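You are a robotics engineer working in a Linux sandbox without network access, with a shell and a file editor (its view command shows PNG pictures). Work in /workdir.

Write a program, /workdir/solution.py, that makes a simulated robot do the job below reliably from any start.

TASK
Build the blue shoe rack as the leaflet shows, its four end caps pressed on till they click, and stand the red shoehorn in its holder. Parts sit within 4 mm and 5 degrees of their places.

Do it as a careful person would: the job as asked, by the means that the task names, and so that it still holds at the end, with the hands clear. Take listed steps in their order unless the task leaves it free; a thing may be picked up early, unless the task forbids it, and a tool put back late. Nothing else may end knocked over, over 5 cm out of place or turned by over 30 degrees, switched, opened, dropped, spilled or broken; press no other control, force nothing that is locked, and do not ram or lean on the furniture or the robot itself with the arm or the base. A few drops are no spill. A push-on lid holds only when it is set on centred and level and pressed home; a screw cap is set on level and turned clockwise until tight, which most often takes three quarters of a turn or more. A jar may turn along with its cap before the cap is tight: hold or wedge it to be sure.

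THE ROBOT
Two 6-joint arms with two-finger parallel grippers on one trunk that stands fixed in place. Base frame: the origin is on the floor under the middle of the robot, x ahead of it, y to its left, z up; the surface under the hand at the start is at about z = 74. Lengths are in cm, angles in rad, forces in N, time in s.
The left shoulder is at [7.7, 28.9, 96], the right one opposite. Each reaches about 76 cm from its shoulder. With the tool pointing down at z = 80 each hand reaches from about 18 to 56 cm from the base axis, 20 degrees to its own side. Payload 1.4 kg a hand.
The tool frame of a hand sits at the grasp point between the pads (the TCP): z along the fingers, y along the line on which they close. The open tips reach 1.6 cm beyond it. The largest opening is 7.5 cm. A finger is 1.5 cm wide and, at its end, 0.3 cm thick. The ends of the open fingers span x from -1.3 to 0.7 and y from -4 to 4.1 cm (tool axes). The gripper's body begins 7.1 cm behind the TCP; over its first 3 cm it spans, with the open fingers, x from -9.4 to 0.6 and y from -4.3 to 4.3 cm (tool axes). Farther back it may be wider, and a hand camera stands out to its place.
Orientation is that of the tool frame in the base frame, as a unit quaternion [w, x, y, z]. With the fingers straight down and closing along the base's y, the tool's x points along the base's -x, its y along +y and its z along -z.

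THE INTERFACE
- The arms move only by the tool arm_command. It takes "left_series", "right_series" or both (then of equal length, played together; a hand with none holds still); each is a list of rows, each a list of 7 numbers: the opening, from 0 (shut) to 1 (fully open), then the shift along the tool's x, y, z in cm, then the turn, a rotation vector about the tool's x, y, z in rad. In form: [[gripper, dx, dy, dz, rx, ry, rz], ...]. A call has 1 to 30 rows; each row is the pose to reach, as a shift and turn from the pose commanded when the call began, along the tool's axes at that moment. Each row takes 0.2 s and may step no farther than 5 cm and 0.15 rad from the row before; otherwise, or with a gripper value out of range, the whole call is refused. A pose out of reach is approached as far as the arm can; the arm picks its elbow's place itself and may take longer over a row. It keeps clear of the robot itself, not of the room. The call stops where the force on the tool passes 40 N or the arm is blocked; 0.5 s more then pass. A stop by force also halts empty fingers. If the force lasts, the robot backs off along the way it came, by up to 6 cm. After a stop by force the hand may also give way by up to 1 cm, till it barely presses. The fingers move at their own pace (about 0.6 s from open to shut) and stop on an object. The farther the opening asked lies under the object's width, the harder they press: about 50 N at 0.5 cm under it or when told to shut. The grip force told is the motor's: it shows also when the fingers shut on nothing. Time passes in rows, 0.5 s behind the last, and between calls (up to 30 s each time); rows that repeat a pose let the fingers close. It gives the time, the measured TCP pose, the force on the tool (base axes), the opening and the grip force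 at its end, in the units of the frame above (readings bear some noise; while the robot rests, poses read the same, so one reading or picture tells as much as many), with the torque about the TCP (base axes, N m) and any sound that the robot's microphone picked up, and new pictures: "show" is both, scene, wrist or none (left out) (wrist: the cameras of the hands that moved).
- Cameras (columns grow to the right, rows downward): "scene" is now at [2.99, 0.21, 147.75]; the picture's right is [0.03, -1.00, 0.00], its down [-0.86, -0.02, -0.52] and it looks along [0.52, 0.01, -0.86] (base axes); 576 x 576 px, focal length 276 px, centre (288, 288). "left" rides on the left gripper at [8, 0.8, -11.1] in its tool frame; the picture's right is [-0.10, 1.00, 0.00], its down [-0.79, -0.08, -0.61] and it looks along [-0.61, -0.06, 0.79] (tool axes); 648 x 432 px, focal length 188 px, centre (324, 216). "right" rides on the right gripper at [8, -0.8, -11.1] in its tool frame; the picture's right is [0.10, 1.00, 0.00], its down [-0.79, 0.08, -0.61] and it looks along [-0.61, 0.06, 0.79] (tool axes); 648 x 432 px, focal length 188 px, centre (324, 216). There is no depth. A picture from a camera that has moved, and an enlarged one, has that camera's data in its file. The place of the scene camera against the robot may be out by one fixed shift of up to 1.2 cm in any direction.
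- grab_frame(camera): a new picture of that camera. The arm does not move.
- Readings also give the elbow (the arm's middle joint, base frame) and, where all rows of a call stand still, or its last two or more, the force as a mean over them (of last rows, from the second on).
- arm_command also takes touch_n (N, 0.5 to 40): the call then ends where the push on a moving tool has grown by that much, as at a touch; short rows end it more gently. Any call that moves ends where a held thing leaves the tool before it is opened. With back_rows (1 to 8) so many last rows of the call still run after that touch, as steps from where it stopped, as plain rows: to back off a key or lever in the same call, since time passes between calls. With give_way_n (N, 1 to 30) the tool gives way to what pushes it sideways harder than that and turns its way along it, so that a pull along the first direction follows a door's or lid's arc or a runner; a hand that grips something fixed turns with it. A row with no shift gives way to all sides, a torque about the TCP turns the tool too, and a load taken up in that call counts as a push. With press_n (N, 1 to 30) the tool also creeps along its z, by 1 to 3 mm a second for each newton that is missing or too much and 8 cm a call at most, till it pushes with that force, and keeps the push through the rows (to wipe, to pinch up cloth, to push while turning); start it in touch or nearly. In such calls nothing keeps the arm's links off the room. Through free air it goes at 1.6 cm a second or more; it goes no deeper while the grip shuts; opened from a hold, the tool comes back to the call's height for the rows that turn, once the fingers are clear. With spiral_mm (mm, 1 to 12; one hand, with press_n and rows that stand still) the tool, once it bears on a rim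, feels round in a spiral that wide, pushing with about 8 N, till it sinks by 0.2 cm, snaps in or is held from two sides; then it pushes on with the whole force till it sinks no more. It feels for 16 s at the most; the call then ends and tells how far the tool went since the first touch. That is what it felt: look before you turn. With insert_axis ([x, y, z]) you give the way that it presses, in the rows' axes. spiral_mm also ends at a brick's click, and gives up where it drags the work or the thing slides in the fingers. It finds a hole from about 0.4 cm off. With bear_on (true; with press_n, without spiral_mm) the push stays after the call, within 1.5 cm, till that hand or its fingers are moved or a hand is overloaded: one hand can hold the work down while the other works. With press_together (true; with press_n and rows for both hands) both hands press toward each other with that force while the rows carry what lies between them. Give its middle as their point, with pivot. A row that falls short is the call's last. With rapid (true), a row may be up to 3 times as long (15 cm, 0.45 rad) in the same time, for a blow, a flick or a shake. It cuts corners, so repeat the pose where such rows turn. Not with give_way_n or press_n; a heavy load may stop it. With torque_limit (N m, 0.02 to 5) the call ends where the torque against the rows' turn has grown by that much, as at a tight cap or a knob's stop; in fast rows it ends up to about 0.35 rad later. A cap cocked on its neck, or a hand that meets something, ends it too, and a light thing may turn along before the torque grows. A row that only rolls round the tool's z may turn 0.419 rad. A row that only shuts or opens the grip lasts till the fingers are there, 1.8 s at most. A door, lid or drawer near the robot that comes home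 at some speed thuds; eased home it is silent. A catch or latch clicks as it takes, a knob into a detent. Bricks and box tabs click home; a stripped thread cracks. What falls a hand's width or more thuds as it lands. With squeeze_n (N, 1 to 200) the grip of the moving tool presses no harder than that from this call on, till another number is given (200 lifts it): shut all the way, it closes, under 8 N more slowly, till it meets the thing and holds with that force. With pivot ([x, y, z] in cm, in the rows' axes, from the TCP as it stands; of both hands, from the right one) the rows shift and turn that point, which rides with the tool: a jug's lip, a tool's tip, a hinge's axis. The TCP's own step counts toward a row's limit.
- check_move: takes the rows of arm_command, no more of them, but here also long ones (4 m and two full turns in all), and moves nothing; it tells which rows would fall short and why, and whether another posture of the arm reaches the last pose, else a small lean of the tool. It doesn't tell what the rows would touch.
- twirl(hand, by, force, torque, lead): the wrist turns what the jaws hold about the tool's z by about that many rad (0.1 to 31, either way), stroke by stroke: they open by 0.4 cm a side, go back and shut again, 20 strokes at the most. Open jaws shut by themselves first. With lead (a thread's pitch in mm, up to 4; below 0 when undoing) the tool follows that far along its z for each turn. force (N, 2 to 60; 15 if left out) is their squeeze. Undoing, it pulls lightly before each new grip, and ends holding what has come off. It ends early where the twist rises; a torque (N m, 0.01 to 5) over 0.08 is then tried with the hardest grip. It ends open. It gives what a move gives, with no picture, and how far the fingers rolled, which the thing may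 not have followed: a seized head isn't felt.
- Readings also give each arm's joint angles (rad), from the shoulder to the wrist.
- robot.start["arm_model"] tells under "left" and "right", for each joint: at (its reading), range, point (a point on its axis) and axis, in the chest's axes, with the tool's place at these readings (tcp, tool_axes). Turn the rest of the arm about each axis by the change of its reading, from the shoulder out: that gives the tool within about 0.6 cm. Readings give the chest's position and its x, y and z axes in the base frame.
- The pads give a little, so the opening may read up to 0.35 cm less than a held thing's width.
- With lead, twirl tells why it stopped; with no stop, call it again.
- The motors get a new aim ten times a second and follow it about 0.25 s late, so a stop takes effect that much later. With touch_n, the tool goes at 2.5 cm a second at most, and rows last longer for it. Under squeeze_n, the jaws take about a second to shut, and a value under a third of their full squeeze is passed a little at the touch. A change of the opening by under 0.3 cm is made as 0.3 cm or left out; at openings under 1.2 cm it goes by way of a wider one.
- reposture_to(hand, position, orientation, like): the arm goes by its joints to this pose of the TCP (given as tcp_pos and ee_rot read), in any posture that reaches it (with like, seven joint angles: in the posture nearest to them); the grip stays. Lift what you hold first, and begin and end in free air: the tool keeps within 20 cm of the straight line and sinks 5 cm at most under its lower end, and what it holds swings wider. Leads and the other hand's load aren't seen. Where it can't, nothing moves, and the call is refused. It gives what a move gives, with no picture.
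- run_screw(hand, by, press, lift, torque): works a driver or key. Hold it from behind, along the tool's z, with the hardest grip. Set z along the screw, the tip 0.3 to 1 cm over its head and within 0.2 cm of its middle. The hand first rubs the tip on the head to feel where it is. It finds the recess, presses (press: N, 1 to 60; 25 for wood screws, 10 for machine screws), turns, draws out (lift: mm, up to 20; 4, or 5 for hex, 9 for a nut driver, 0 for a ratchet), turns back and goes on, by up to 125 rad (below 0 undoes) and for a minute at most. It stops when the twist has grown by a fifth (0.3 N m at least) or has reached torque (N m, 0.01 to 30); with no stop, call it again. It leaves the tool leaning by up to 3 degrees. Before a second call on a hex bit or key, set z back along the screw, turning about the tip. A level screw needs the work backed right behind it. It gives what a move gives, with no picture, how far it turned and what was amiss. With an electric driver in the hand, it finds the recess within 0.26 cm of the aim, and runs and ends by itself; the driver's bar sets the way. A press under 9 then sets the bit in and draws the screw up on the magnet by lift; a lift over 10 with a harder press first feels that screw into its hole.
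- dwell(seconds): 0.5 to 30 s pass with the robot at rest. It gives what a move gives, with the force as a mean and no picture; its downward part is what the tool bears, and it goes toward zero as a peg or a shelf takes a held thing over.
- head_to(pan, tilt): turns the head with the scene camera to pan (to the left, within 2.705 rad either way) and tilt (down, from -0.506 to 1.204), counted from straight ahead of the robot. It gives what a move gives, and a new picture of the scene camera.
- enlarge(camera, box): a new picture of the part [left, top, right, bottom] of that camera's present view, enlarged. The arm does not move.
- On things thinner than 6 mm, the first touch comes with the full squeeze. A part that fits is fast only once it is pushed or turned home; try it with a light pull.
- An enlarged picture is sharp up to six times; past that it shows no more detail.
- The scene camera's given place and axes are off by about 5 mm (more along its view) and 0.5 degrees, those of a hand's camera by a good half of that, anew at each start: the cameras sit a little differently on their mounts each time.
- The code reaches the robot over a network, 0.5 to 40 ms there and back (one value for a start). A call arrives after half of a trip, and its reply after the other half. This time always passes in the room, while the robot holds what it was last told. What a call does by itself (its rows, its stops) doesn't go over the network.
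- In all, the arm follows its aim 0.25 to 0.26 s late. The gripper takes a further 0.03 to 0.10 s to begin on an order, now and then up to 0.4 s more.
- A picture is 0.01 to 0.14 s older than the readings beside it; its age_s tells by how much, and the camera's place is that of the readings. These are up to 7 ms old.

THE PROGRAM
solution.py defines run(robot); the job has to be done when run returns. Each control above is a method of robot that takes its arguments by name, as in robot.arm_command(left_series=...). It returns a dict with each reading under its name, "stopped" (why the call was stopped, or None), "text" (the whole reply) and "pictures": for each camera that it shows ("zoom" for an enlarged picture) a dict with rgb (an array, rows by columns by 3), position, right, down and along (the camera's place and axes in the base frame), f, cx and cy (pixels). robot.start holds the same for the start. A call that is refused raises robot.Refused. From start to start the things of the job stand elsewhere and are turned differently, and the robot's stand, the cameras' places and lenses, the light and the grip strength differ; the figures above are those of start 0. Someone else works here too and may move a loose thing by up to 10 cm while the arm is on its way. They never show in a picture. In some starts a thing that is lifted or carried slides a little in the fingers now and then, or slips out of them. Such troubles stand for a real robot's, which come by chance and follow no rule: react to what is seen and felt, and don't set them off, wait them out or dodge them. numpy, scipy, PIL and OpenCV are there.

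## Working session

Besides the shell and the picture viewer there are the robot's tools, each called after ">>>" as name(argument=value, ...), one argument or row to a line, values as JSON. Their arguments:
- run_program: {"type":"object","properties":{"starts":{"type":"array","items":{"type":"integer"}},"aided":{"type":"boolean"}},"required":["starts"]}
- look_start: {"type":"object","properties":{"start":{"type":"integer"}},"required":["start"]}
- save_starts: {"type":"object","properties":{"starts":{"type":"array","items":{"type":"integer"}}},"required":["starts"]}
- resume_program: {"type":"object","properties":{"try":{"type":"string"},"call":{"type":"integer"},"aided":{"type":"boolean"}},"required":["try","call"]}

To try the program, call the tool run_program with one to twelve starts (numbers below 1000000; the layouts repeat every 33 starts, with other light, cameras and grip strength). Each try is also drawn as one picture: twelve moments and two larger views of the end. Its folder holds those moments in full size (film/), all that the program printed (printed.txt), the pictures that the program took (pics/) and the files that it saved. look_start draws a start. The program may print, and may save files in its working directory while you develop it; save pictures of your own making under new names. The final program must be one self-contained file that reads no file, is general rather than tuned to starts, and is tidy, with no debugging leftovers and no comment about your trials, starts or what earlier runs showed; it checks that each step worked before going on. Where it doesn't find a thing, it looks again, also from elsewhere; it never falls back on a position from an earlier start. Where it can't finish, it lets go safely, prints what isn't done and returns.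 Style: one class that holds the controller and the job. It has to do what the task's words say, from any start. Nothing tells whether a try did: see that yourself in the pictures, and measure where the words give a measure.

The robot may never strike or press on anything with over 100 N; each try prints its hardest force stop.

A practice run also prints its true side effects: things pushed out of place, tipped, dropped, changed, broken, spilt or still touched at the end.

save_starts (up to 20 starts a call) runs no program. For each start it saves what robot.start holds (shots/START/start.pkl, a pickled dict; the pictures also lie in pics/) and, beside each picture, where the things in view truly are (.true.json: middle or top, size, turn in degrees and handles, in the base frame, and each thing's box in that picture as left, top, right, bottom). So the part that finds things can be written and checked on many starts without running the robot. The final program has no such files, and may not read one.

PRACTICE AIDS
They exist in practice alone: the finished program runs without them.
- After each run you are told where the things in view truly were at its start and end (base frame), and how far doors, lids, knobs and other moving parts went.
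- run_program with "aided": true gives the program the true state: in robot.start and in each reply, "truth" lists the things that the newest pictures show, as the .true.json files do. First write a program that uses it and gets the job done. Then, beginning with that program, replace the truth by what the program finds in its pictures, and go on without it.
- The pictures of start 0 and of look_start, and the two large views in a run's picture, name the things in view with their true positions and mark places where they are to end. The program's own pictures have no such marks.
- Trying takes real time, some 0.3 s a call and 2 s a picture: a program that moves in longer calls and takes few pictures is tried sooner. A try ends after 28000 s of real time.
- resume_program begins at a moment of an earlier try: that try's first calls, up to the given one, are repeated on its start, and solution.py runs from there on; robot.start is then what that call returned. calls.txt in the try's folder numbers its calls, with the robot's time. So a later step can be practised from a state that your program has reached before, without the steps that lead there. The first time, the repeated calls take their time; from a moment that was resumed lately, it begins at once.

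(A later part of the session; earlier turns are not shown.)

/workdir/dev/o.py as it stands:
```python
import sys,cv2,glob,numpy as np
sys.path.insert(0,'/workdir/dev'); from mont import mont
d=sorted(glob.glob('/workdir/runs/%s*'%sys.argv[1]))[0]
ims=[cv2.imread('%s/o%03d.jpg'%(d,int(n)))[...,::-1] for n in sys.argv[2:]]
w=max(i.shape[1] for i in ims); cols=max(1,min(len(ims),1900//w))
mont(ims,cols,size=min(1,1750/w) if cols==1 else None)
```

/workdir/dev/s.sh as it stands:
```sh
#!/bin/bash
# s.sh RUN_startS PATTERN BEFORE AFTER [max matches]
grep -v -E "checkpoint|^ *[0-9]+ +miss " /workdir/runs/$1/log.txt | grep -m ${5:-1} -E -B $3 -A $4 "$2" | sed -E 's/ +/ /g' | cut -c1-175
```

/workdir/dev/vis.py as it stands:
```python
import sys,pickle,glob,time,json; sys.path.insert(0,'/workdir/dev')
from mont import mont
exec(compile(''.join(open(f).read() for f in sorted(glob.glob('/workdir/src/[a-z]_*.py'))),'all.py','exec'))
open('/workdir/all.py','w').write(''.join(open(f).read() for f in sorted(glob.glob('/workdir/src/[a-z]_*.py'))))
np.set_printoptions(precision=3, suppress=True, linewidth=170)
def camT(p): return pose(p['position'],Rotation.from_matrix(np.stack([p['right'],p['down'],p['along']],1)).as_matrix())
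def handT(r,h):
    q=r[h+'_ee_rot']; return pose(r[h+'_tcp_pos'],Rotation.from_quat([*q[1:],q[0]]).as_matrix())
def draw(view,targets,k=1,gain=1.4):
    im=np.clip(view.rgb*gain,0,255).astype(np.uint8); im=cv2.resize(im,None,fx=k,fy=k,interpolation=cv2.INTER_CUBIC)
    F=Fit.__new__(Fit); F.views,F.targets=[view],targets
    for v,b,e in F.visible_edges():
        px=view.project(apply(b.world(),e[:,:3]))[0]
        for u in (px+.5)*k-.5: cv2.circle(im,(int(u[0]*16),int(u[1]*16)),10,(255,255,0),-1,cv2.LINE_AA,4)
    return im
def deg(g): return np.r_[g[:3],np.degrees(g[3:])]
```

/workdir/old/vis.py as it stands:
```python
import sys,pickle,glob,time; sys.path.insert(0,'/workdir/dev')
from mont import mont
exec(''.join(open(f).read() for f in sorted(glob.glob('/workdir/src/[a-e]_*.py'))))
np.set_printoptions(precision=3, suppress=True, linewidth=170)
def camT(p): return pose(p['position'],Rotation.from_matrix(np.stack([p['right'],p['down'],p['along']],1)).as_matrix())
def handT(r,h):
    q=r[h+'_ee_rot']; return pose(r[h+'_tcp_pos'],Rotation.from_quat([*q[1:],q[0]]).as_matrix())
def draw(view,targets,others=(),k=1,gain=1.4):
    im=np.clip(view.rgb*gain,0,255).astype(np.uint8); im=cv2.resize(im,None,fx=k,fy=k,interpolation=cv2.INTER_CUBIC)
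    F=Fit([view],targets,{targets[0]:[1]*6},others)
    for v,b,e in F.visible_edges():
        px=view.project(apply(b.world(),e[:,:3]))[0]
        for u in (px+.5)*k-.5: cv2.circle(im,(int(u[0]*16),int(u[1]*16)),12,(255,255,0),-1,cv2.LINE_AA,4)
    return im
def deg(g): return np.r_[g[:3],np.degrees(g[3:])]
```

```bash
cd /workdir && cat src/e_plan.py
```

```text
# ---------------------------------------------------------------- grips and paths

def grip(place, heading, tilt, depth, lean=0.0):
    """The tool's pose in the frame of a part whose place lies depth in front of the tool's centre point."""
    return pose(place) @ turned(1, lean) @ tool((0, 0, 0), heading, tilt) @ pose((0, 0, -depth))


def shallow(radius, tilt):
    """The depth of a grip on a lying rod that keeps the finger tips just off the table."""
    return 1.65 - (radius - 0.2 - 0.55 * abs(np.cos(tilt))) / abs(np.sin(tilt))


def rail_grips():
    firm = [(grip((0, 0, z), 0, tilt, 0.6), abs(z) / 3) for z in (-3, 0, 3) for tilt in degrees(50, 130, 10)]
    lying = [(grip((0, 0, z), 0, tilt, shallow(RAIL_RADIUS, tilt)), 6 + abs(z) / 2)
             for z in (-6, -3, 0, 3, 6) for tilt in degrees(50, 130, 20)]
    return firm + lying


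def post_grips():
    firm = [(grip((0, 0, z), 0, np.radians(tilt), 0.3), 4 * (z > SHOULDER))
            for z, tilt in ((17.1, 15), (17.1, 30), (13.6, 28), (13.2, 36), (12.4, 44), (11.5, 51), (11, 58))]
    lying = [(grip((0, 0, z), 0, tilt, shallow(0.78, tilt)), 6 + abs(z - 11) / 2)
             for z in (7, 11, 13.5) for tilt in np.radians([-58, -45, 56, 63, 70, 90, 110, 130])]
    return firm + lying


def frame_grips():
    """Across an upright frame, across one that lies on another face, and by a tooth of one that lies far off."""
    upright = [(grip((0, y, 1.42), heading, tilt, 0.8 + 1.7 * abs(lean), lean), (y / 6) ** 2 + (6 + 8 * abs(lean)) * (lean != 0))
               for y in (-7.8, -4, 0, 4, 7.8) for heading in ACROSS for tilt in degrees(-20, 50, 10)
               for lean in np.radians([-25, -15, 0, 15, 25])]
    tipped = [(grip((0, y, FRAME_TOP / 2), heading, tilt, 1.55, -roll), 12 + (y / 4) ** 2)
              for y in (-7.8, -4, 0, 4, 7.8) for heading in ACROSS for tilt in degrees(-15, 45, 15) for roll in FRAME.rolls[1:]]
    tooth = [(grip((x, y, z), heading, np.radians(tilt), 1.65), 10 + abs(y) / 4) for y in (-4, 0, 4)
             for x, z, heading, tilt in ((-0.6, 2.05, 0, 45), (-0.55, 2.1, 0, 55), (-0.5, 2.1, 0, 65),
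                                         (-1.7, 2.1, np.pi, 45), (-1.6, 2.43, np.pi, 55), (-1.53, 2.68, np.pi, 62))]
    return upright + tipped + tooth


class Kind:
    """A kind of part and how it is handled.

    width    what the fingers close on; they come with the given opening
    depth    how far it is lowered from the mouth of its seat
    grips    tool poses in its frame, each with a cost
    turns    the poses in which it looks the same
    joints   the points at which it meets the rack
    play     how exactly it has to be lined up
    shove    how far the arm may push on against it at the mouth
    caught   how deep it has to be in to be let go
    match    the share of its edges that has to be found while it is held
    release  its pose, from its seat, when the fingers open by spare
    """

    def __init__(self, name, shape, width, opening, depth, grips, turns=np.eye(4)[None], joints=((0, 0, 0),),
                 play=0.12, shove=0.5, caught=0.7, match=0.35, spare=1.0, release=np.eye(4)):
        self.name, self.shape, self.width, self.opening, self.depth = name, shape, width, opening, depth
        self.grips, self.costs = (np.array(column) for column in zip(*grips))
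        self.turns, self.joints, self.rise, self.slack = turns, joints, depth + 2, width + spare
        self.play, self.shove, self.caught, self.match, self.release = play, shove, caught, match, release


ACROSS, LYING, SPINS = (-np.pi / 2, np.pi / 2), turned(1, np.pi / 2), turned(2, degrees(0, 345, 15))
BASES = Kind("foot", FOOT, 2.59, 4.6, 4.5,
             [(grip((x, y, 2.0), heading, tilt, 0.5), abs(y) / 8) for x in (-SPAN, SPAN) for y in (-7.8, 0, 7.8)
              for heading in ACROSS for tilt in degrees(0, 40, 20)])
RAILS = Kind("rail", RAIL, 1.3, 2.7, NOTCH_DEPTH, rail_grips(), np.concatenate([SPINS, turned(0, np.pi) @ SPINS]),
             joints=[(0, 0, -RAIL_HALF), (0, 0, RAIL_HALF)])
POSTS = Kind("post", POST, 1.5, 3.3, FOOT_TOP - FLOOR, post_grips(), SPINS, play=0.07, shove=0.27, caught=1.1)
FRAMES = Kind("side frame", FRAME, 2.59, 3.85, POST_LENGTH - SHOULDER, frame_grips(),
              joints=[(0, -PITCH, 0), (0, PITCH, 0)], caught=1.4, match=0.72)
CAPS = Kind("end cap", CAP, 2.0, 3.8, POST_LENGTH - SHOULDER - FRAME_TOP,
            [(grip((0, 0, 1.15), 0, tilt, 0.95), 0) for tilt in np.radians([0, 10, 20, 30, 38, 44, 50])]
            + [(grip((0, 0, 1.5), heading, tilt, 1.35), 5) for tilt in np.radians([51, 54.5]) for heading in degrees(-5, 5, 5)]
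            + [(grip((0, 0, 1.05), 0, tilt, 1.1), 4) for tilt in degrees(58, 340, 12)], SPINS)
HORNS = Kind("shoehorn", HORN, 0.7, 2.8, FOOT_TOP - FLOOR - 1.4,
             [(grip((0.25, 0, 13.9), heading, tilt, 0.9), 0) for heading in ACROSS for tilt in degrees(-30, 40, 10)],
             play=0.09, shove=0.27, spare=0.65, release=pose((0.02, 0, 1.4)) @ turned(1, 0.055))


class Seat:
    """The place T, in the foot's frame, of a part of a kind. It rests on parts of the kind bearer, or on the foot."""

    def __init__(self, kind, T, bearer=None):
        self.kind, self.T, self.bearer, self.part = kind, T, bearer, None


def leaflet_steps():
    shelf = FLOOR + SHOULDER
    lower, upper = (top - NOTCH_DEPTH + RAIL_RADIUS for top in (FOOT_TOP, shelf + FRAME_TOP))
    return {"lower rails": [Seat(RAILS, pose((0, y, lower)) @ LYING) for y in NOTCHES],
            "posts": [Seat(POSTS, pose((x, y, FLOOR))) for x, y in HOLES],
            "side frames": [Seat(FRAMES, flat(x, 0, shelf, np.pi * (x < 0)), POSTS) for x in (-SPAN, SPAN)],
            "end caps": [Seat(CAPS, pose((x, y, shelf + FRAME_TOP)), POSTS) for x, y in HOLES],
            "upper rails": [Seat(RAILS, pose((0, y, upper)) @ LYING, FRAMES) for y in NOTCHES],
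            "shoehorn": [Seat(HORNS, pose((*SLOT, FLOOR)))]}


BACK_OFF = pose((0, 0, -5.0))


class Room:
    """What an arm has to keep clear of: the table, the blocks of some bodies, and some balls.

    least holds the smallest allowed margin of the joints, gap at the fingers and gap round the arm.
    Grips near the shunned tool poses cost more. An exact room leaves the bodies' notches open.
    """
    FAR = 8.0
    AMPLE, ROOMY, TIGHT = np.array([(0.35, 0.6, 3.0), (0.05, 0.08, 0.5), (0.0, -0.55, -0.2)])
    rng = np.random.default_rng(0)

    def __init__(self, bodies, balls=(), least=ROOMY, shunned=(), exact=False):
        self.least, self.shunned = least, shunned
        self.blocks = [(body.world() @ pose(block.mean(0)), (block[1] - block[0]) / 2) for body in bodies
                       for block in (body.shape.boxes if exact and len(body.shape.boxes) else body.shape.blocks)]
        self.blocks += [(pose(ball[:3]), np.full(3, 0.9 * ball[3])) for ball in balls]

    def distance(self, points):
        """How far points are from the nearest block, up to FAR, or below zero how deep they are in it."""
        cloud = points.reshape(-1, 3).T.astype(np.float32, order="C")
        best = np.full(cloud.shape[1], self.FAR ** 2, np.float32)
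        low, high = cloud.min(1, initial=1e3) - self.FAR, cloud.max(1, initial=-1e3) + self.FAR
        for T, half in self.blocks:
            extent = np.abs(T[:3, :3]) @ half
            if (T[:3, 3] + extent > low).all() and (T[:3, 3] - extent < high).all():
                back = inv(T).astype(np.float32)
                outside = np.abs(back[:3, :3] @ cloud + back[:3, 3:]) - half.astype(np.float32)[:, None]
                best = np.minimum(best, np.square(np.maximum(outside, 0)).sum(0) + np.minimum(outside.max(0), 0))
        return (np.sqrt(best.clip(0)) + best.clip(max=0)).reshape(points.shape[:-1])

    def gap_to(self, centres, radii):
        """The least gap between each set of balls and the table or a block."""
        return (np.minimum(self.distance(centres), centres[..., 2] - TABLE) - radii).min(-1)

    def bears(self, shape, T):
        """Whether a shape at the pose T has something under both its halves, and lies in no block."""
        gaps = self.gap_to(apply(T, shape.balls[:, None, :3]), shape.balls[:, None, 3])
        return gaps.min() > -0.55 and max(gaps[:len(gaps) // 2 + 1].min(), gaps[len(gaps) // 2:].min()) < 0.6

    def let_down(self, shape, T):
        """The pose in which a shape comes to lie on the table or the blocks, straight over or under the pose T."""
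        points, radii, lifts = apply(T, shape.balls[:, :3]), shape.balls[:, 3], np.arange(-5, 5, 0.1)[:, None]
        blocked = self.gap_to((points + lifts[..., None] * UP)[..., None, :], radii[:, None]) < -0.05
        heights, middle = np.where(blocked, lifts + 0.1, -5).max(0), points.mean(0)
        along, slopes = unit((points[-1] - points[0]) * [1, 1, 0]), degrees(-20, 20, 0.5)
        rises = (heights - np.outer(slopes, (points - middle) @ along)).max(1)
        k = np.argmin(rises + 0.1 * np.abs(slopes))
        return moved(T, middle, np.r_[rises[k] * UP, slopes[k] * np.cross(along, UP)])

    def arm_gap(self, arm, q):
        """The least gap round the arm without its fingers, or between its camera and its shoulder."""
        centres, radii = arm.body_balls(q)
        return np.minimum(self.gap_to(centres, radii), size(centres[:, 0] - arm.base - (2, 0, 0)) - 7.5)

    def clearance(self, arm, q, hand):
        """The least gap round the arm, with the balls hand in its tool's frame, for each set of joint angles."""
        return np.minimum(self.arm_gap(arm, q) - 0.5, self.gap_to(apply(arm.forward(q), hand[:, :3]), hand[:, 3]))

    def strain(self, arm, tools, opening):
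        """A cost for each tool pose that grows near the joints' limits and near things, and is infinite at them."""
        costs = np.full(tools.shape[:-2], np.inf)
        near = (tools[..., 2, 2] < -0.3) & (arm.inverse(tools)[1] > -0.25)
        margin = arm.inverse(arm.read_pose(tools[near]))[1]
        near[near] = margin > self.least[0]
        fingers = arm.finger_balls(opening)
        slack = np.stack([margin[margin > self.least[0]], self.gap_to(apply(tools[near], fingers[:, :3]), fingers[:, 3]),
                          self.arm_gap(arm, arm.inverse(tools[near])[0])], -1)
        lack = np.maximum(self.AMPLE - slack, 0) / (self.AMPLE - self.ROOMY)
        costs[near] = np.where((slack > self.least).all(1), (3 * lack ** 2 + 5 * (lack > 1)).sum(1), np.inf)
        return costs

    def station(self, arm, kind, tools, opening):
        """The cost of taking or leaving a part with each tool pose: open fingers back off, shut ones rise."""
        costs = self.strain(arm, tools, opening)
        for legs, width in ((tools @ BACK_OFF, opening), (raised(tools, kind.rise), kind.width), (tools, kind.width),
                            (tools @ pose(BACK_OFF[:3, 3] / 2), opening), (raised(tools, kind.rise / 2), kind.width)):
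            alive = np.isfinite(costs)
            costs[alive] = np.maximum(costs[alive], self.strain(arm, legs[alive], width))
        for T in self.shunned:
            costs += 5 * (np.linalg.norm((tools - T) * [1.6, 1.6, 1.6, 0.4], axis=(-2, -1)) < 1)
        return costs + 3 * (1 + tools[..., 2, 2]) + 6 * tools[..., 2, 1] ** 2

    def stances(self, arm, kind, T, opening, wanted=slice(None)):
        """For each wanted grip on a part at T, the least cost over the part's turns and the tool's pose for it."""
        tools = T @ kind.turns[:, None] @ kind.grips
        costs = np.full(tools.shape[:2], np.inf)
        costs[:, wanted] = self.station(arm, kind, tools[:, wanted], opening)
        return costs.min(0), tools[costs.argmin(0), np.arange(len(kind.grips))]

    def way_out(self, arm, q, hand):
        """Joint angles that lead upward from q in small steps, each as clear of things and of the joints' limits as may be."""
        way, pointing = [q], arm.forward(q)[:3, 2]
        for _ in range(8):
            trials = way[-1] + 3 * unit(self.rng.normal(size=(120, 6))) / arm.STRIDE
            tools = arm.forward(trials)
            merits = 0.6 * tools[:, 2, 3] + 20 * tools[:, :3, 2] @ pointing + 10 * arm.inverse(tools)[1].clip(max=0.2)
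            way.append(trials[np.argmax(merits + self.clearance(arm, trials, hand))])
        return way[1:]

    def path(self, arm, start, goal, hand, berth):
        """Joint angles between which straight moves lead from start to goal, giving everything a berth, or None.

        The shortest route through some random nodes is checked, and the nodes of each blocked route get a toll.
        """
        ends = np.array([start, goal])
        gaps = self.clearance(arm, ends, hand)

        def free(q):
            needed = (gaps - 0.2 + 0.12 * size((q[:, None] - ends) * arm.STRIDE)).min(1)
            return self.clearance(arm, q, hand) > np.minimum(needed, berth)

        def open_between(a, b):
            if (a, b) not in known:
                count = int(size((nodes[b] - nodes[a]) * arm.STRIDE) / 1.5) + 5
                known[a, b] = known[b, a] = free(np.linspace(nodes[a], nodes[b], count)).all()
            return known[a, b]

        nodes, known = np.vstack([ends, arm.PARK]), {}
        trials = raised(arm.forward(ends)[:, None], np.array([3.0, 7, 12, 18, 25])).reshape(-1, 4, 4)
        for spread in (5, 9, 14, 20, 25):
            along = arm.forward(start + self.rng.uniform(-0.3, 1.3, (40, 1)).clip(0, 1) * (goal - start))
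            along = along @ step(self.rng.normal(0, spread / 60, (40, 6)) * [0, 0, 0, 1, 1, 1])
            along = shifted(along, spread * self.rng.uniform((-1.5, -1, 0), (0.5, 1, 2), (40, 3)))
            q, margin = arm.inverse(np.concatenate([trials, along]))
            nodes, trials = np.vstack([nodes, q[(margin > 0.15) & free(q)]]), trials[:0]
            lengths = size((nodes[:, None] - nodes) * arm.STRIDE) + 8
            for _ in range(80):
                blocked = np.zeros_like(lengths)
                for pair, passable in known.items():
                    blocked[pair] = not passable
                graph = csr_matrix((lengths + 2 * blocked.sum(0)) * (1 - blocked))
                route = route_to(1, csgraph.dijkstra(graph, indices=0, return_predecessors=True)[1])
                if route[0] != 0:
                    break
                if all(open_between(*pair) for pair in chain(route)):
                    return list(nodes[route])
            nodes = np.vstack([nodes, *(self.way_out(arm, end, hand) for end in ends)])
        return None


def route_to(node, predecessors):
    route = [node]
    while predecessors[route[0]] >= 0:
        route.insert(0, predecessors[route[0]])
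    return route
```

```bash
cd /workdir && dev/s.sh 027_start35 "no free way" 40 8; cat dev/load.py; cat dev/debug.py
```

```text
1091 path right 2.2 2 to (30.8 -32.6 80.9|h-70 t20 l0) gaps [2.5 2.5]
1118 obs#180 OK FRAME 0.95/361 moved 0.18 | FRAME err [-0.16 0.13 0. ]
1124 settle x2 [ 0.1 -0.02 0.09]
1127 obs#181 OK FRAME 0.91/271 moved 0.10 | FRAME err [-0.16 0.09 0. ]
1128 fingers 0 -> 2.54 F [0.3 0.8 2.4]
1132 insert right side frame(13.5 0.0 15.8|0) c720
1132 path right 2.2 3 to (44.8 -17.9 98.2|h40 t20 l-0) gaps [2.5 1.99]
1147 obs#182 OK FOOT 0.89/1514 FRAME 0.94/1484 POST 0.93/54 moved 0.20 0.32 | FRAME err [-0.15 0.01 0.06]
1162 settle x4 [ 0.1 -0.02 -0.01 0.08 0. -0.01]
1162 obs#183 OK FOOT 0.90/1545 FRAME 0.94/1493 POST 0.97/34 moved 0.25 0.01 | FRAME err [-0.14 0.02 0.09]
1168 settle x2 [-0.03 -0. -0.05 -0.08 0.05 -0.02]
1168 obs#184 OK FOOT 0.90/1554 FRAME 0.94/1475 POST 0.94/33 moved 0.04 0.00 | FRAME err [-0.17 -0.02 0.04]
1177 LOWER side frame from [-0.01 -0.03 0.32 -0.05 0.01 0.32] got 3.74 of 4.1 trail [-0.04 0.02 0.33] F [5. 2.7 0.4] -> [0.1 0.4 1.7]
1177 obs#185 OK FOOT 0.88/1836 FRAME 0.93/1397 POST 0.58/8 moved 0.09 0.01 | FRAME err [-0.15 -0.05 0.04]
1177 let_go right FOOT(39.3 -4.8 74.0|-50) c758
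1179 fingers 3.59 -> 3.63 F [-2.3 -0.9 1.3]
1182 obs#186 OK FOOT 0.88/1872 FRAME 0.95/1575 POST 0.88/50 moved 0.17 0.19 | FRAME err [-0.16 -0.06 0.06]
1182 fit_part side frame(-13.5 0.0 15.8|180) c766
1182 handiness FRAME(61.0 -8.0 74.5|40) => 5.58
1182 handiness FRAME(61.0 -2.0 74.5|20) => 1.71
1182 stopover FRAME(54.7 -12.9 78.7|130) => Plan(18.4 left FRAME@(49.0 -6.7 82.0|h-4 t55 l-55) ->(30.3 -28.2 75.2|20))
1182 next_move (30.6 5.8 89.8|131) => Plan(18.4 left FRAME@(49.0 -6.7 82.0|h-4 t55 l-55) ->(30.3 -28.2 75.2|20))
1182 shift Plan(18.4 left FRAME@(49.0 -6.7 82.0|h-4 t55 l-55) ->(30.3 -28.2 75.2|20)) c766
1182 pick Plan(18.4 left FRAME@(49.0 -6.7 82.0|h-4 t55 l-55) ->(30.3 -28.2 75.2|20)) c766
1182 path right 2.2 2 to (27.2 -30.1 111.9|h26 t43 l-14) gaps [2.5 2.5]
1190 path left 2.2 3 to (49.4 -2.7 84.9|h-4 t55 l-55) gaps [2.5 2.4]
1205 obs#187 OK FRAME 0.85/322 moved 0.45 | FRAME err [0.02 0.14 0.08]
1213 settle x3 [0.03 0.05 0.02]
1213 obs#188 OK FRAME 0.87/324 moved 0.11 | FRAME err [-0.03 0.14 0.08]
1215 settle x1 [-0. -0.01 0.07]
1217 obs#189 OK FRAME 0.72/289 moved 0.25 | FRAME err [-0.07 0.06 0.08]
1220 settle x1 [ 0.06 0.06 -0.17]
1222 fingers 0 -> 2.5 F [-9.1 2.8 1.6]
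1224 obs#190 FAIL FRAME 0.63/268 moved 0.00 | FRAME err [-0.14 0.4 0.09]
1224 set_down left (30.3 -28.2 75.2|20) c783
1224 path left 2.2 None to (28.3 -20.0 83.7|h-70 t31 l-8) gaps [0.26 2.5 ]
1224 path left 1.4 None to (28.3 -20.0 83.7|h-70 t31 l-8) gaps [0.26 2.5 ]
1224 path left 0.8 None to (28.3 -20.0 83.7|h-70 t31 l-8) gaps [0.26 2.5 ]
1224 path left 0.4 None to (28.3 -20.0 83.7|h-70 t31 l-8) gaps [0.26 2.5 ]
1224 path left 0 None to (28.3 -20.0 83.7|h-70 t31 l-8) gaps [0.26 2.5 ]
1224 !! Setback there is no free way for the left arm
1224 !! Setback there is no free way for the left arm
1224 !! Setback there is no free way for the left arm
1224 put_away left c783
1224 set_down left (61.0 -8.0 74.0|0) c783
1224 path left 2.2 None to (60.4 0.4 82.7|h-90 t39 l25) gaps [0.26 1.99]
1224 path left 1.4 None to (60.4 0.4 82.7|h-90 t39 l25) gaps [0.26 1.99]
1224 path left 0.8 None to (60.4 0.4 82.7|h-90 t39 l25) gaps [0.26 1.99]
1224 path left 0.4 None to (60.4 0.4 82.7|h-90 t39 l25) gaps [0.26 1.99]
from vis import *
import types
_m=types.ModuleType('<run_path>'); _m.__dict__.update(globals()); _m._shared=lambda n: globals()[n]; sys.modules['<run_path>']=_m
def load(run,n):
    d=pickle.load(open('%s/o%03d.pkl'%(sorted(glob.glob('/workdir/runs/%s*'%run))[0],n),'rb'))
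    d['views']=[View(dict(p,rgb=cv2.imdecode(p['rgb'],1)),c,s,b) for p,c,s,b in d['views']]
    return d
import zlib
def ck(run,n):
    job=ShoeRack.__new__(ShoeRack); job.failures=0; job.shunned=[]; job.__dict__.update(pickle.loads(zlib.decompress(open('%s/ck%04d.pkl'%(sorted(glob.glob('/workdir/runs/%s*'%run))[0],n),'rb').read()))); return job
def old(run,n):
    job=ck(run,n)
    if not hasattr(job,'lost'):
        job.lost,job.trail,job.holders,job.eyes={},[],(job.foot,job.tray,job.stand),[None,*job.arms]
        job.lenses={None:job.lenses['scene'],job.left:job.lenses['left'],job.right:job.lenses['right']}
    return job
def tl(T): return "(%.1f %.1f %.1f|h%.0f t%.0f l%.0f)" % (*T[:3, 3], np.degrees(np.arctan2(-T[0, 1], T[1, 1])), np.degrees(np.arccos(-T[2, 2].clip(-1, 1))), np.degrees(np.arcsin(T[2, 1])))
def ps(T): return "(%.1f %.1f %.1f|%.0f up%.2f)" % (*T[:3, 3], np.degrees(yaw_of(T)),T[2,2])
def pl(a): return "none" if not a.arm else "%.1f %s %s -> %s"%(a.cost,a.arm.side,tl(a.part.world()@a.grip),ps(a.goal))
def gload(f):
    d=pickle.load(open(f,'rb')); job=ShoeRack.__new__(ShoeRack); job.failures=0; job.shunned=[]; job.__dict__.update(d['job']); d['job']=job
    d['views']=[View(dict(p,rgb=cv2.imdecode(p['rgb'],1)),c,s,b) for p,c,s,b in d['views']]
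    return d
def searches(run,name):
    for d in sorted(glob.glob('/workdir/runs/%s'%run)):
        last=None
        for l in open(d+'/log.txt'):
            if 'search g' in l: last=l.split()[-1]
            elif ' find '+name in l: yield '%s/%s.pkl'%(d,last)


# ================================================================ development only
import pickle, sys, time, types, os, traceback, functools
np.set_printoptions(precision=2, suppress=True, linewidth=200)
_log = open("log.txt", "w", buffering=1)
_state = dict(n=0, truth=[], calls=0, depth=0)
_NAMES = {id(v): k for k, v in list(globals().items()) if isinstance(v, Shape)}
def _name(b): return _NAMES.get(id(b.shape), "fing" if b.shape else "cam")
def L(*a): print("%4.0f" % _state.get("t", 0), " " * _state["depth"] + " ".join(map(str, a)), file=_log)
def _pose(T): return "(%.1f %.1f %.1f|%.0f)" % (*T[:3, 3], np.degrees(yaw_of(T)))
def _tool(T): return "(%.1f %.1f %.1f|h%.0f t%.0f l%.0f)" % (*T[:3, 3], np.degrees(np.arctan2(-T[0, 1], T[1, 1])), np.degrees(np.arccos(-T[2, 2].clip(-1, 1))), np.degrees(np.arcsin(T[2, 1])))
def _fmt(a):
    if isinstance(a, Plan): return "Plan(%.1f %s %s@%s ->%s)" % (a.cost, a.arm and a.arm.side, _name(a.part), a.arm and _tool(a.part.world() @ a.grip), a.arm and _pose(a.goal))
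    if isinstance(a, Arm): return a.side
    if isinstance(a, Kind): return a.name
    if isinstance(a, Seat): return a.kind.name + _pose(a.T)
    if isinstance(a, Body): return _name(a) + _pose(a.world())
    if isinstance(a, np.ndarray) and a.shape == (4, 4): return _pose(a)
    if isinstance(a, tuple): return " ".join(map(_fmt, a))
    if isinstance(a, (bool, np.bool_, str, type(None))): return str(a)
    if isinstance(a, float): return "%.2f" % a
    return ""
def _trace(name, result=False):
    f = getattr(ShoeRack, name, None)
    if f is None: return
    def g(self, *a, **k):
        if not result: L(name, _fmt(a), "c%d" % _state["calls"])
        _state["depth"] += 1
        try: r = f(self, *a, **k)
        except Setback as e: L("!! Setback", e); raise
        finally: _state["depth"] -= 1
        if result: L(name, _fmt(a), "=>", _fmt(r))
        return r
    setattr(ShoeRack, name, g)
for _n in "survey review place_foot fit_part pick shift set_down put_away insert let_go overlook make_way give_up press_from_above lose scan inspect".split(): _trace(_n)
for _n in "find stopover press handiness next_move".split(): _trace(_n, True)
def _wrap(cls, name):
    def deco(g):
        f = getattr(cls, name); setattr(cls, name, lambda self, *a, **k: g(f, self, *a, **k))
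    return deco
@_wrap(ShoeRack, "command")
def _(f, self, arm, reads, **o):
    r = False
    try: r = f(self, arm, reads, **o)
    finally:
      if not r or o or _state.get("verbose") or "heard" in self.reply["text"] or "out of reach" in self.reply["text"] or "leant" in self.reply["text"]:
        L("cmd", len(reads), o, "at", arm.read[:3, 3], "lag", reads[-1][:3, 3] - arm.read[:3, 3], "F", arm.force, "w", arm.width, self.reply["stopped"], "|", " / ".join(l for l in self.reply["text"].split("\n") if not l.startswith(("left_", "right_", "t:", "chest", "head", "right joints", "left joints")))[:300])
    return r
DROPS = {}
@_wrap(ShoeRack, "pick")
def _(f, self, plan):
    k = plan.part.kind.name; n = _state[k] = _state.get(k, 0) + 1; d = DROPS.get((k, n))
    _state["drop"] = d and [np.random.default_rng(int(abs(self.tray.T[0, 3]) * 1000) + n).uniform(*d), None]
    return f(self, plan)
@_wrap(ShoeRack, "command")
def _(f, self, arm, reads):
    d = _state.get("drop")
    if d and arm.held and arm.opening == 0:
        if d[1] is None: d[1] = arm.aim[:3, 3].copy()
        far = [k for k, r in enumerate(reads) if size(r[:3, 3] - d[1]) > d[0]]
        if far:
            _state["drop"] = None; f(self, arm, reads[:far[0] + 1]); L("FORCED DROP %.1f" % d[0], _fmt(arm.held))
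            arm.opening = arm.width + 1.5; f(self, arm, [arm.aim] * 4); arm.opening = 0; f(self, arm, [arm.aim] * 6)
    return f(self, arm, reads)
@_wrap(ShoeRack, "lower")
def _(f, self, arm, over, *a):
    F = arm.force; p = arm.held; e = (apply(p.world(), p.kind.joints) - apply(over(p.kind.depth), p.kind.joints)).ravel(); r = f(self, arm, over, *a)
    L("LOWER", p.kind.name, "from", e, "got %.2f of %.1f" % (r, p.kind.depth), "trail", arm.read[:3, 3] - arm.aim[:3, 3], "F", F, "->", arm.force); return r
@_wrap(ShoeRack, "press")
def _(f, self, *a):
    _state["verbose"] = True; r = f(self, *a); _state["verbose"] = False; return r
_miss = ShoeRack.miss
def _logged_miss(part, T, *a):
    r = _miss(part, T, *a)
    if r < 5: L("miss %.2f" % r, (apply(part.world(), part.kind.joints) - apply(T, part.kind.joints)).ravel())
    return r
ShoeRack.miss = staticmethod(_logged_miss)
@_wrap(ShoeRack, "settle")
def _(f, self, arm, T, within, points=((0, 0, 0),)):
    c = _state["calls"]; r = f(self, arm, T, within, points); L("settle x%d" % (_state["calls"] - c), (apply(arm.T, points) - apply(T, points)).ravel()); return r
@_wrap(ShoeRack, "set_fingers")
def _(f, self, arm, o):
    r = f(self, arm, o); L("fingers", o, "->", arm.width, "F", arm.force); return r
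@_wrap(Room, "path")
def _(f, self, arm, a, b, hand, berth):
    r = f(self, arm, a, b, hand, berth); L("path", arm.side, berth, None if r is None else len(r), "to", _tool(arm.forward(b)), "gaps", self.clearance(arm, np.array([a, b]), hand)); return r
_KEY = dict(FOOT="foot", FRAME="frame", RAIL="rail", POST="post", CAP="cap", HORN="horn")
def _truth(b):
    c = [np.array(t["centre"]) for t in _state["truth"] if _KEY.get(_name(b), "?") in t["name"]]
    return min(c, key=lambda c: size(c - b.middle())) if c else None
@_wrap(ShoeRack, "observe")
def _(f, self, views, targets, landmarks=()):
    _state["n"] += 1; n = _state["n"]
    bodies = list(dict.fromkeys([*targets, *landmarks]))
    if not views: L("obs none", _fmt(targets[0])); return f(self, views, targets, landmarks)
    def rel(): return [inv(views[0].camera.world()) @ b.world() for b in targets]
    before, fits = rel(), []
    blob = pickle.dumps(dict(belief=self.belief, targets=targets, landmarks=landmarks, things=self.things, arms=self.arms, truth=_state["truth"], views=[(v.raw, v.camera, v.solids, v.balls) for v in views])) if KEEP_FITS else None
    r = f(self, views, targets, landmarks)
    fit = _state["fit"]
    moves = ["%.2f" % size(apply(A, b.shape.middle) - apply(B, b.shape.middle)) for A, B, b in zip(before, rel(), targets)]
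    shares = " ".join("%s %.2f/%d" % (_name(b), fit.share(b), sum(len(g) for o, _, g in fit.matches if o is b)) for b in bodies[:3])
    extra = ""
    for b in bodies[:2]:
        t, t0 = _truth(b), self.foot and _truth(self.foot)
        if t is not None and b is not self.foot: extra += " | %s err %s" % (_name(b), b.middle() - t - (0 if t0 is None else (self.foot.middle() - t0) * [1, 1, 0]))
    L("obs#%d" % n, "OK" if r else "FAIL", shares, "moved", *moves, extra)
    ims = []
    for v in views:
        im = np.clip(v.rgb * 1.3, 0, 255).astype(np.uint8); F = Fit.__new__(Fit); F.views, F.targets = [v], bodies
        for _, b, e in F.visible_edges():
            for u in v.project(apply(b.world(), e[:, :3]))[0]: cv2.circle(im, (int(u[0] * 16), int(u[1] * 16)), 9, (255, 255, 0), -1, cv2.LINE_AA, 4)
        ims.append(cv2.resize(im, None, fx=432 / im.shape[0], fy=432 / im.shape[0], interpolation=cv2.INTER_AREA))
    cv2.imwrite("o%03d.jpg" % n, np.hstack(ims)[..., ::-1], [cv2.IMWRITE_JPEG_QUALITY, 85])
    if blob and (KEEP_FITS == "all" or not r): open("o%03d.pkl" % n, "wb").write(blob)
    return r
@_wrap(ShoeRack, "inspect")
def _(f, self):
    r = f(self); fit = _state["fit"]; L("INSPECT", len(fit.views), " ".join("%s %.2f" % (_name(b)[:2], fit.share(b)) for b in fit.targets)); return r
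@_wrap(ShoeRack, "candidates")
def _(f, self, body, view, eyes):
    _state["g"] = _state.get("g", 0) + 1; n = _state["g"]; seen = [view]
    try:
        for g in f(self, body, view, eyes):
            seen += [v for v in g.views if v not in seen]
            L("guesses", _name(body), _pose(g.T), len(g.views), "%.0f/%.0f" % (100 * g.share, g.evidence)); yield g
    finally:
        L("search g%03d" % n); open("g%03d.pkl" % n, "wb").write(pickle.dumps(dict(job=_plain(self), body=body, truth=_state["truth"], views=[(v.raw, v.camera, v.solids, v.balls) for v in seen])))
@_wrap(Fit, "solve")
def _(f, self, *a): _state["fit"] = self; return f(self, *a)
@_wrap(View, "__init__")
def _(f, self, picture, *a):
    f(self, picture, *a); self.raw = dict(picture, rgb=cv2.imencode(".jpg", np.asarray(picture["rgb"]), [cv2.IMWRITE_JPEG_QUALITY, 96, cv2.IMWRITE_JPEG_SAMPLING_FACTOR, cv2.IMWRITE_JPEG_SAMPLING_FACTOR_444])[1])
class _Robot:
    def __init__(s, robot): s._r, s.start, s.Refused = robot, robot.start, robot.Refused
    def __getattr__(s, name):
        def call(**k):
            _state["calls"] += 1
            r = getattr(s._r, name)(**k); _state["t"] = r.get("t", _state.get("t", 0))
            if name != "arm_command" and "heard" in r["text"]: L("HEARD in", name, r["text"][-200:])
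            if r.get("truth"):
                _state["truth"] = r["truth"] + (_state["truth"] if _state.get("still") else []); _state["still"] = True
            if name == "arm_command": _state["still"] = False
            return r
        return call
def _shared(name): return globals()[name]
for _k, _v in list(globals().items()):
    if isinstance(_v, (Shape, Kind)): _v._global = _k
def _reduce(self, protocol): return (_shared, (self._global,)) if hasattr(self, "_global") else object.__reduce_ex__(self, protocol)
Shape.__reduce_ex__ = Kind.__reduce_ex__ = _reduce
import copy, zlib, base64
def _plain(job):
    d = {k: v for k, v in job.__dict__.items() if k not in ("robot", "reply")}
    d["lenses"] = {k: copy.copy(v) for k, v in job.lenses.items()}
    for v in d["lenses"].values(): v.rgb = v.balanced = v.raw = v.left_out = None; v.maps = {}
    return d
def _checkpoint(job, tag):
    open("ck%04d.pkl" % _state["calls"], "wb").write(zlib.compress(pickle.dumps(_plain(job)))); L("checkpoint", _state["calls"], tag)
for _n in ("advance", "insert", "place_foot", "review", "let_go"):
    _wrap(ShoeRack, _n)(lambda f, self, *a, _n=_n, **k: (_checkpoint(self, _n), f(self, *a, **k))[1])
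def _go_on(job):
    try: job.assemble()
    except Setback as e: job.give_up(e)
RESUME, BODY = None, None
def _resumed(robot):
    job = ShoeRack.__new__(ShoeRack); job.__dict__.update(pickle.loads(zlib.decompress(base64.b64decode(RESUME[1]))))
    job.robot, job.reply, _state["calls"] = robot, robot.start, RESUME[0]
    (BODY or _go_on)(job)
_run = run
def run(robot):
    sys.modules[__name__] = types.ModuleType(__name__); sys.modules[__name__].__dict__.update(globals())
    try: (_resumed if RESUME else (lambda r: BODY(ShoeRack(r))) if BODY else _run)(_Robot(robot))
    except Exception: L(traceback.format_exc()); print(traceback.format_exc()[-600:])
    L("end calls", _state["calls"])
KEEP_FITS = "fail"
```

```bash
cd /workdir && ls runs/027_start35 | grep ck | tail -5; cat src/d_kin.py; python3 dev/o.py 027_start35 187 189 190
```

```text
ck0690.pkl
ck0710.pkl
ck0720.pkl
ck0758.pkl
ck0766.pkl


# ---------------------------------------------------------------- the arms

class Arm(Body):
    """One arm: its kinematics, the errors of its readings as learnt so far, and the true pose T of its tool.

    The joints are base turn, shoulder, elbow, wrist pitch, wrist swing and roll. The errors are a shift and turn
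    of the base, joint offsets, the joints' sag under weight, a shift and turn of the tool, and a passing rest.
    """
    UPPER, FORE, WRIST, TIP = 26.4, np.array([-6.0, 0, 24.5]), 7.2, np.array([4.4, 0, 16.8])
    BASE, JOINTS, SAG, TOOL, REST = (slice(k, k + 6) for k in range(0, 30, 6))
    SPREAD = np.array([[0.3, 0.3, 0.3, 0.008, 0.008, 0.008], [0.035] * 6, [0, 0.003, 0.003, 0.008, 0.008, 0.004],
                       [0.25, 0.25, 0.25, 0.015, 0.015, 0.015], [0.1, 0.1, 0.1, 0.003, 0.003, 0.003]]).ravel()
    PLAY = np.array([0.008, 0.012, 0.016, 0.028, 0.025, 0.025])
    PARK = np.array([0.0, -0.6, 1.8, 1.2, 1.45, -0.5])
    STRIDE, WIDEST = np.array([45.0, 45, 40, 26, 22, 12]), 7.5

    def __init__(self, side, model):
        super().__init__(np.eye(4), HAND)
        self.side, self.sign = side, 1 if side == "right" else -1
        self.base = np.array([6.0, -30.0 * self.sign, 96.0])
        self.low, self.high = np.delete(np.array(model["range"]), 2, 0).T
        self.errors = np.zeros(30)
        self.errors[self.SAG] = 0, 0, 0, 0.014, 0.014, 0
        self.fingers = [Body(np.eye(4), shape, self) for shape in FINGERS]
        self.camera = Body(np.eye(4), parent=self)
        self.read, self.width, self.opening, self.force, self.held = np.eye(4), 0.0, self.WIDEST, np.zeros(3), None
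        self.aim = np.eye(4)

    def links(self, q):
        """Tool poses, and the points and axes of the joints, for joint angles of shape (..., 6)."""
        q, s = np.asarray(q, float), self.sign
        A = spin(2, s * q[..., 0])
        shoulder = self.base + 2 * A[..., 0]
        elbow = shoulder + self.UPPER * (A @ spin(1, q[..., 1]))[..., 2]
        wrist = elbow + A @ spin(1, q[..., 1] + q[..., 2]) @ self.FORE
        W = A @ spin(1, q[..., 1:4].sum(-1))
        swing = wrist + self.WRIST * W[..., 2]
        R = W @ spin(0, s * (q[..., 4] - np.pi / 2)) @ spin(2, s * q[..., 5])
        points = np.stack([self.base + 0 * shoulder, shoulder, elbow, wrist, swing, swing], -2)
        axes = np.stack([s * A[..., 2], A[..., 1], A[..., 1], A[..., 1], s * W[..., 0], s * R[..., 2]], -2)
        return pose(swing + R @ self.TIP, R), points, axes

    def forward(self, q):
        return self.links(q)[0]

    def inverse(self, T):
        """Joint angles for tool poses of shape (..., 4, 4), and how far they keep from their limits."""
        R, s = T[..., :3, :3], self.sign
        swing = T[..., :3, 3] - R @ self.TIP - self.base
        heading = np.arctan2(swing[..., 1], swing[..., 0])
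        local = spin(2, -heading) @ R
        lean = -np.arcsin(np.clip(local[..., 1, 2], -1, 1))
        pitch = np.arctan2(local[..., 0, 2], local[..., 2, 2]) % (2 * np.pi)
        rest = spin(0, -lean) @ spin(1, -pitch) @ local
        out = np.hypot(swing[..., 0], swing[..., 1]) - 2 - self.WRIST * np.sin(pitch)
        up = swing[..., 2] - self.WRIST * np.cos(pitch)
        fore = np.linalg.norm(self.FORE)
        cosine = (out ** 2 + up ** 2 - self.UPPER ** 2 - fore ** 2) / (2 * self.UPPER * fore)
        bend = np.arccos(np.clip(cosine, -1, 1))
        shoulder = np.arctan2(out, up) - np.arctan2(fore * np.sin(bend), self.UPPER + fore * np.cos(bend))
        elbow = bend - np.arctan2(self.FORE[0], self.FORE[2])
        q = np.stack([s * heading, shoulder, elbow, pitch - shoulder - elbow, np.pi / 2 + s * lean,
                      s * np.arctan2(rest[..., 1, 0], rest[..., 0, 0])], -1)
        room = np.minimum(q - self.low, self.high - q).min(-1)
        return q, np.minimum(room, np.where(cosine < 1, bend - 0.25, 0.75 - cosine))

    def weight_torques(self, q):
        T, points, axes = self.links(q)
        hand = T[..., :3, 3] + T[..., :3, :3] @ [-4.4, 0, -10]
        shoulder, elbow, wrist, swing = np.moveaxis(points[..., 1:5, :], -2, 0)
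        masses = [(1.5, (shoulder + elbow) / 2, 2), (1.0, (elbow + wrist) / 2, 3), (0.45, wrist, 4), (0.4, swing, 5),
                  (0.7, hand, 6)]
        return sum((axes * np.cross(place[..., None, :] - points, -0.098 * mass * UP)).sum(-1) * (np.arange(6) < joints)
                   for mass, place, joints in masses)

    def joint_errors(self, q):
        return self.errors[self.JOINTS] + self.errors[self.SAG] * self.weight_torques(q)

    def end_errors(self):
        return (pose(self.base) @ step(self.errors[self.BASE]) @ pose(-self.base),
                step(self.errors[self.TOOL]) @ step(self.errors[self.REST]))

    def true_pose(self, read):
        q, (before, after) = self.inverse(read)[0], self.end_errors()
        return before @ self.forward(q + self.joint_errors(q)) @ inv(self.forward(q)) @ read @ after

    def read_pose(self, T):
        """What the readings show when the tool truly is at the poses T."""
        before, after = self.end_errors()
        q = self.inverse(inv(before) @ T @ inv(after))[0]
        return self.forward(q - self.joint_errors(q - self.joint_errors(q)))

    def basis(self):
        q = self.inverse(self.read)[0]
        T, points, axes = self.links(q)
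        joints = np.hstack([np.cross(axes, T[:3, 3] - points) @ T[:3, :3], axes @ T[:3, :3]]).T
        return np.hstack([adjoint(inv(T) @ pose(self.base)), joints, joints * self.weight_torques(q), np.eye(6), np.eye(6)])

    def nudge(self, by):
        wanted = self.T @ step(self.basis() @ by)
        self.errors += by
        self.errors[self.REST] += gap(self.true_pose(self.read), wanted)
        self.T = self.true_pose(self.read)

    def take_readings(self, reply, belief):
        w, *xyz = reply[self.side + "_ee_rot"]
        read = pose(reply[self.side + "_tcp_pos"], Rotation.from_quat([*xyz, w]).as_matrix())
        moved = gap(self.read, read)
        way = size(moved[:3]) / 40 + size(moved[3:]) / 1.5
        if way > 0.002:
            kept, slots = np.exp(-way), self.slots[self.REST]
            self.errors[self.REST] *= kept
            belief.fade(slots, kept)
            belief.P[slots, slots] += (1 - kept ** 2) * self.SPREAD[self.REST] ** 2 + (0.15 * self.SPREAD[self.REST]) ** 2
        self.read, self.T = read, self.true_pose(read)
        self.width, self.force = reply[self.side + "_gripper_width"], np.array(reply[self.side + "_contact_force"])
        for side, finger in zip((-1, 1), self.fingers):
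            finger.T = pose((0, side * self.width / 2, 0))

    def allow_for_trailing(self, share):
        """Moves aim, the readings that the present command is expected to give, toward the actual readings."""
        self.aim = self.aim @ step(share * gap(self.aim, self.read))

    def joints(self):
        return self.inverse(self.T)[0]

    @staticmethod
    def finger_balls(opening):
        """Balls (x, y, z, radius) in the tool's frame that fill the fingers."""
        slices = [(1.5, -0.6, 0.3), (0.9, -1.2, 0.38), (0.3, -1.8, 0.48), (-0.5, -2.7, 0.72), (-1.5, -3.9, 1.1),
                  (-2.7, -5.7, 1.7), (-4.0, -7.7, 2.3), (-5.3, -9.3, 2.9)]
        return np.array([(x, side * (opening + thick) / 2, z, thick / 2) for z, back, thick in slices for side in (-1, 1)
                         for x in np.linspace(0.7 - thick / 2, back + thick / 2, 3 if z > 0.5 else 5)])

    def body_balls(self, q):
        """The centres, for joint angles of shape (n, 6), and the radii of balls that fill the camera, the hand and the arm."""
        T, points, axes = self.links(q)
        hand = np.array([(8.3, -0.8 * self.sign, -11.4, 1.5), (-4.4, 0, -11, 3.1), (-4.4, 0, -14.5, 3.1)]
                        + [(x, y, -7.3, 1.9) for x in (-0.7, -4.3, -7.9) for y in (-3, 0, 3)]
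                        + [(x, 0, -11.6, 1.1) for x in (0, 2, 4, 6)])
        shoulder, elbow, wrist, swing = np.moveaxis(points[:, 1:5], 1, 0)
        links = [swing, swing - 4.2 * self.sign * axes[:, 4], wrist] + [wrist + k / 5 * (elbow - wrist) for k in range(1, 6)]
        links += [elbow + k / 4 * (shoulder - elbow) for k in (1, 2)]
        return np.concatenate([apply(T, hand[:, :3]), np.stack(links, 1)], 1), np.r_[hand[:, 3], 4.2, 3.8, [5.0] * 8]

    def balls(self, q):
        """Balls (x, y, z, radius) in the room that fill the arm at the joint angles q."""
        (centres, radii), fingers = self.body_balls(q[None]), self.finger_balls(self.width)
        return np.vstack([np.c_[centres[0], radii], np.c_[apply(self.forward(q), fingers[:, :3]), fingers[:, 3]]])

    def hand_balls(self):
        """Balls in the tool's frame that fill the fingers and what they hold."""
        if not self.held:
            return np.vstack([self.finger_balls(self.width), self.finger_balls(self.opening)])
        load = self.held.shape.balls
        return np.vstack([self.finger_balls(self.width), np.c_[apply(self.held.T, load[:, :3]), load[:, 3]]])
```

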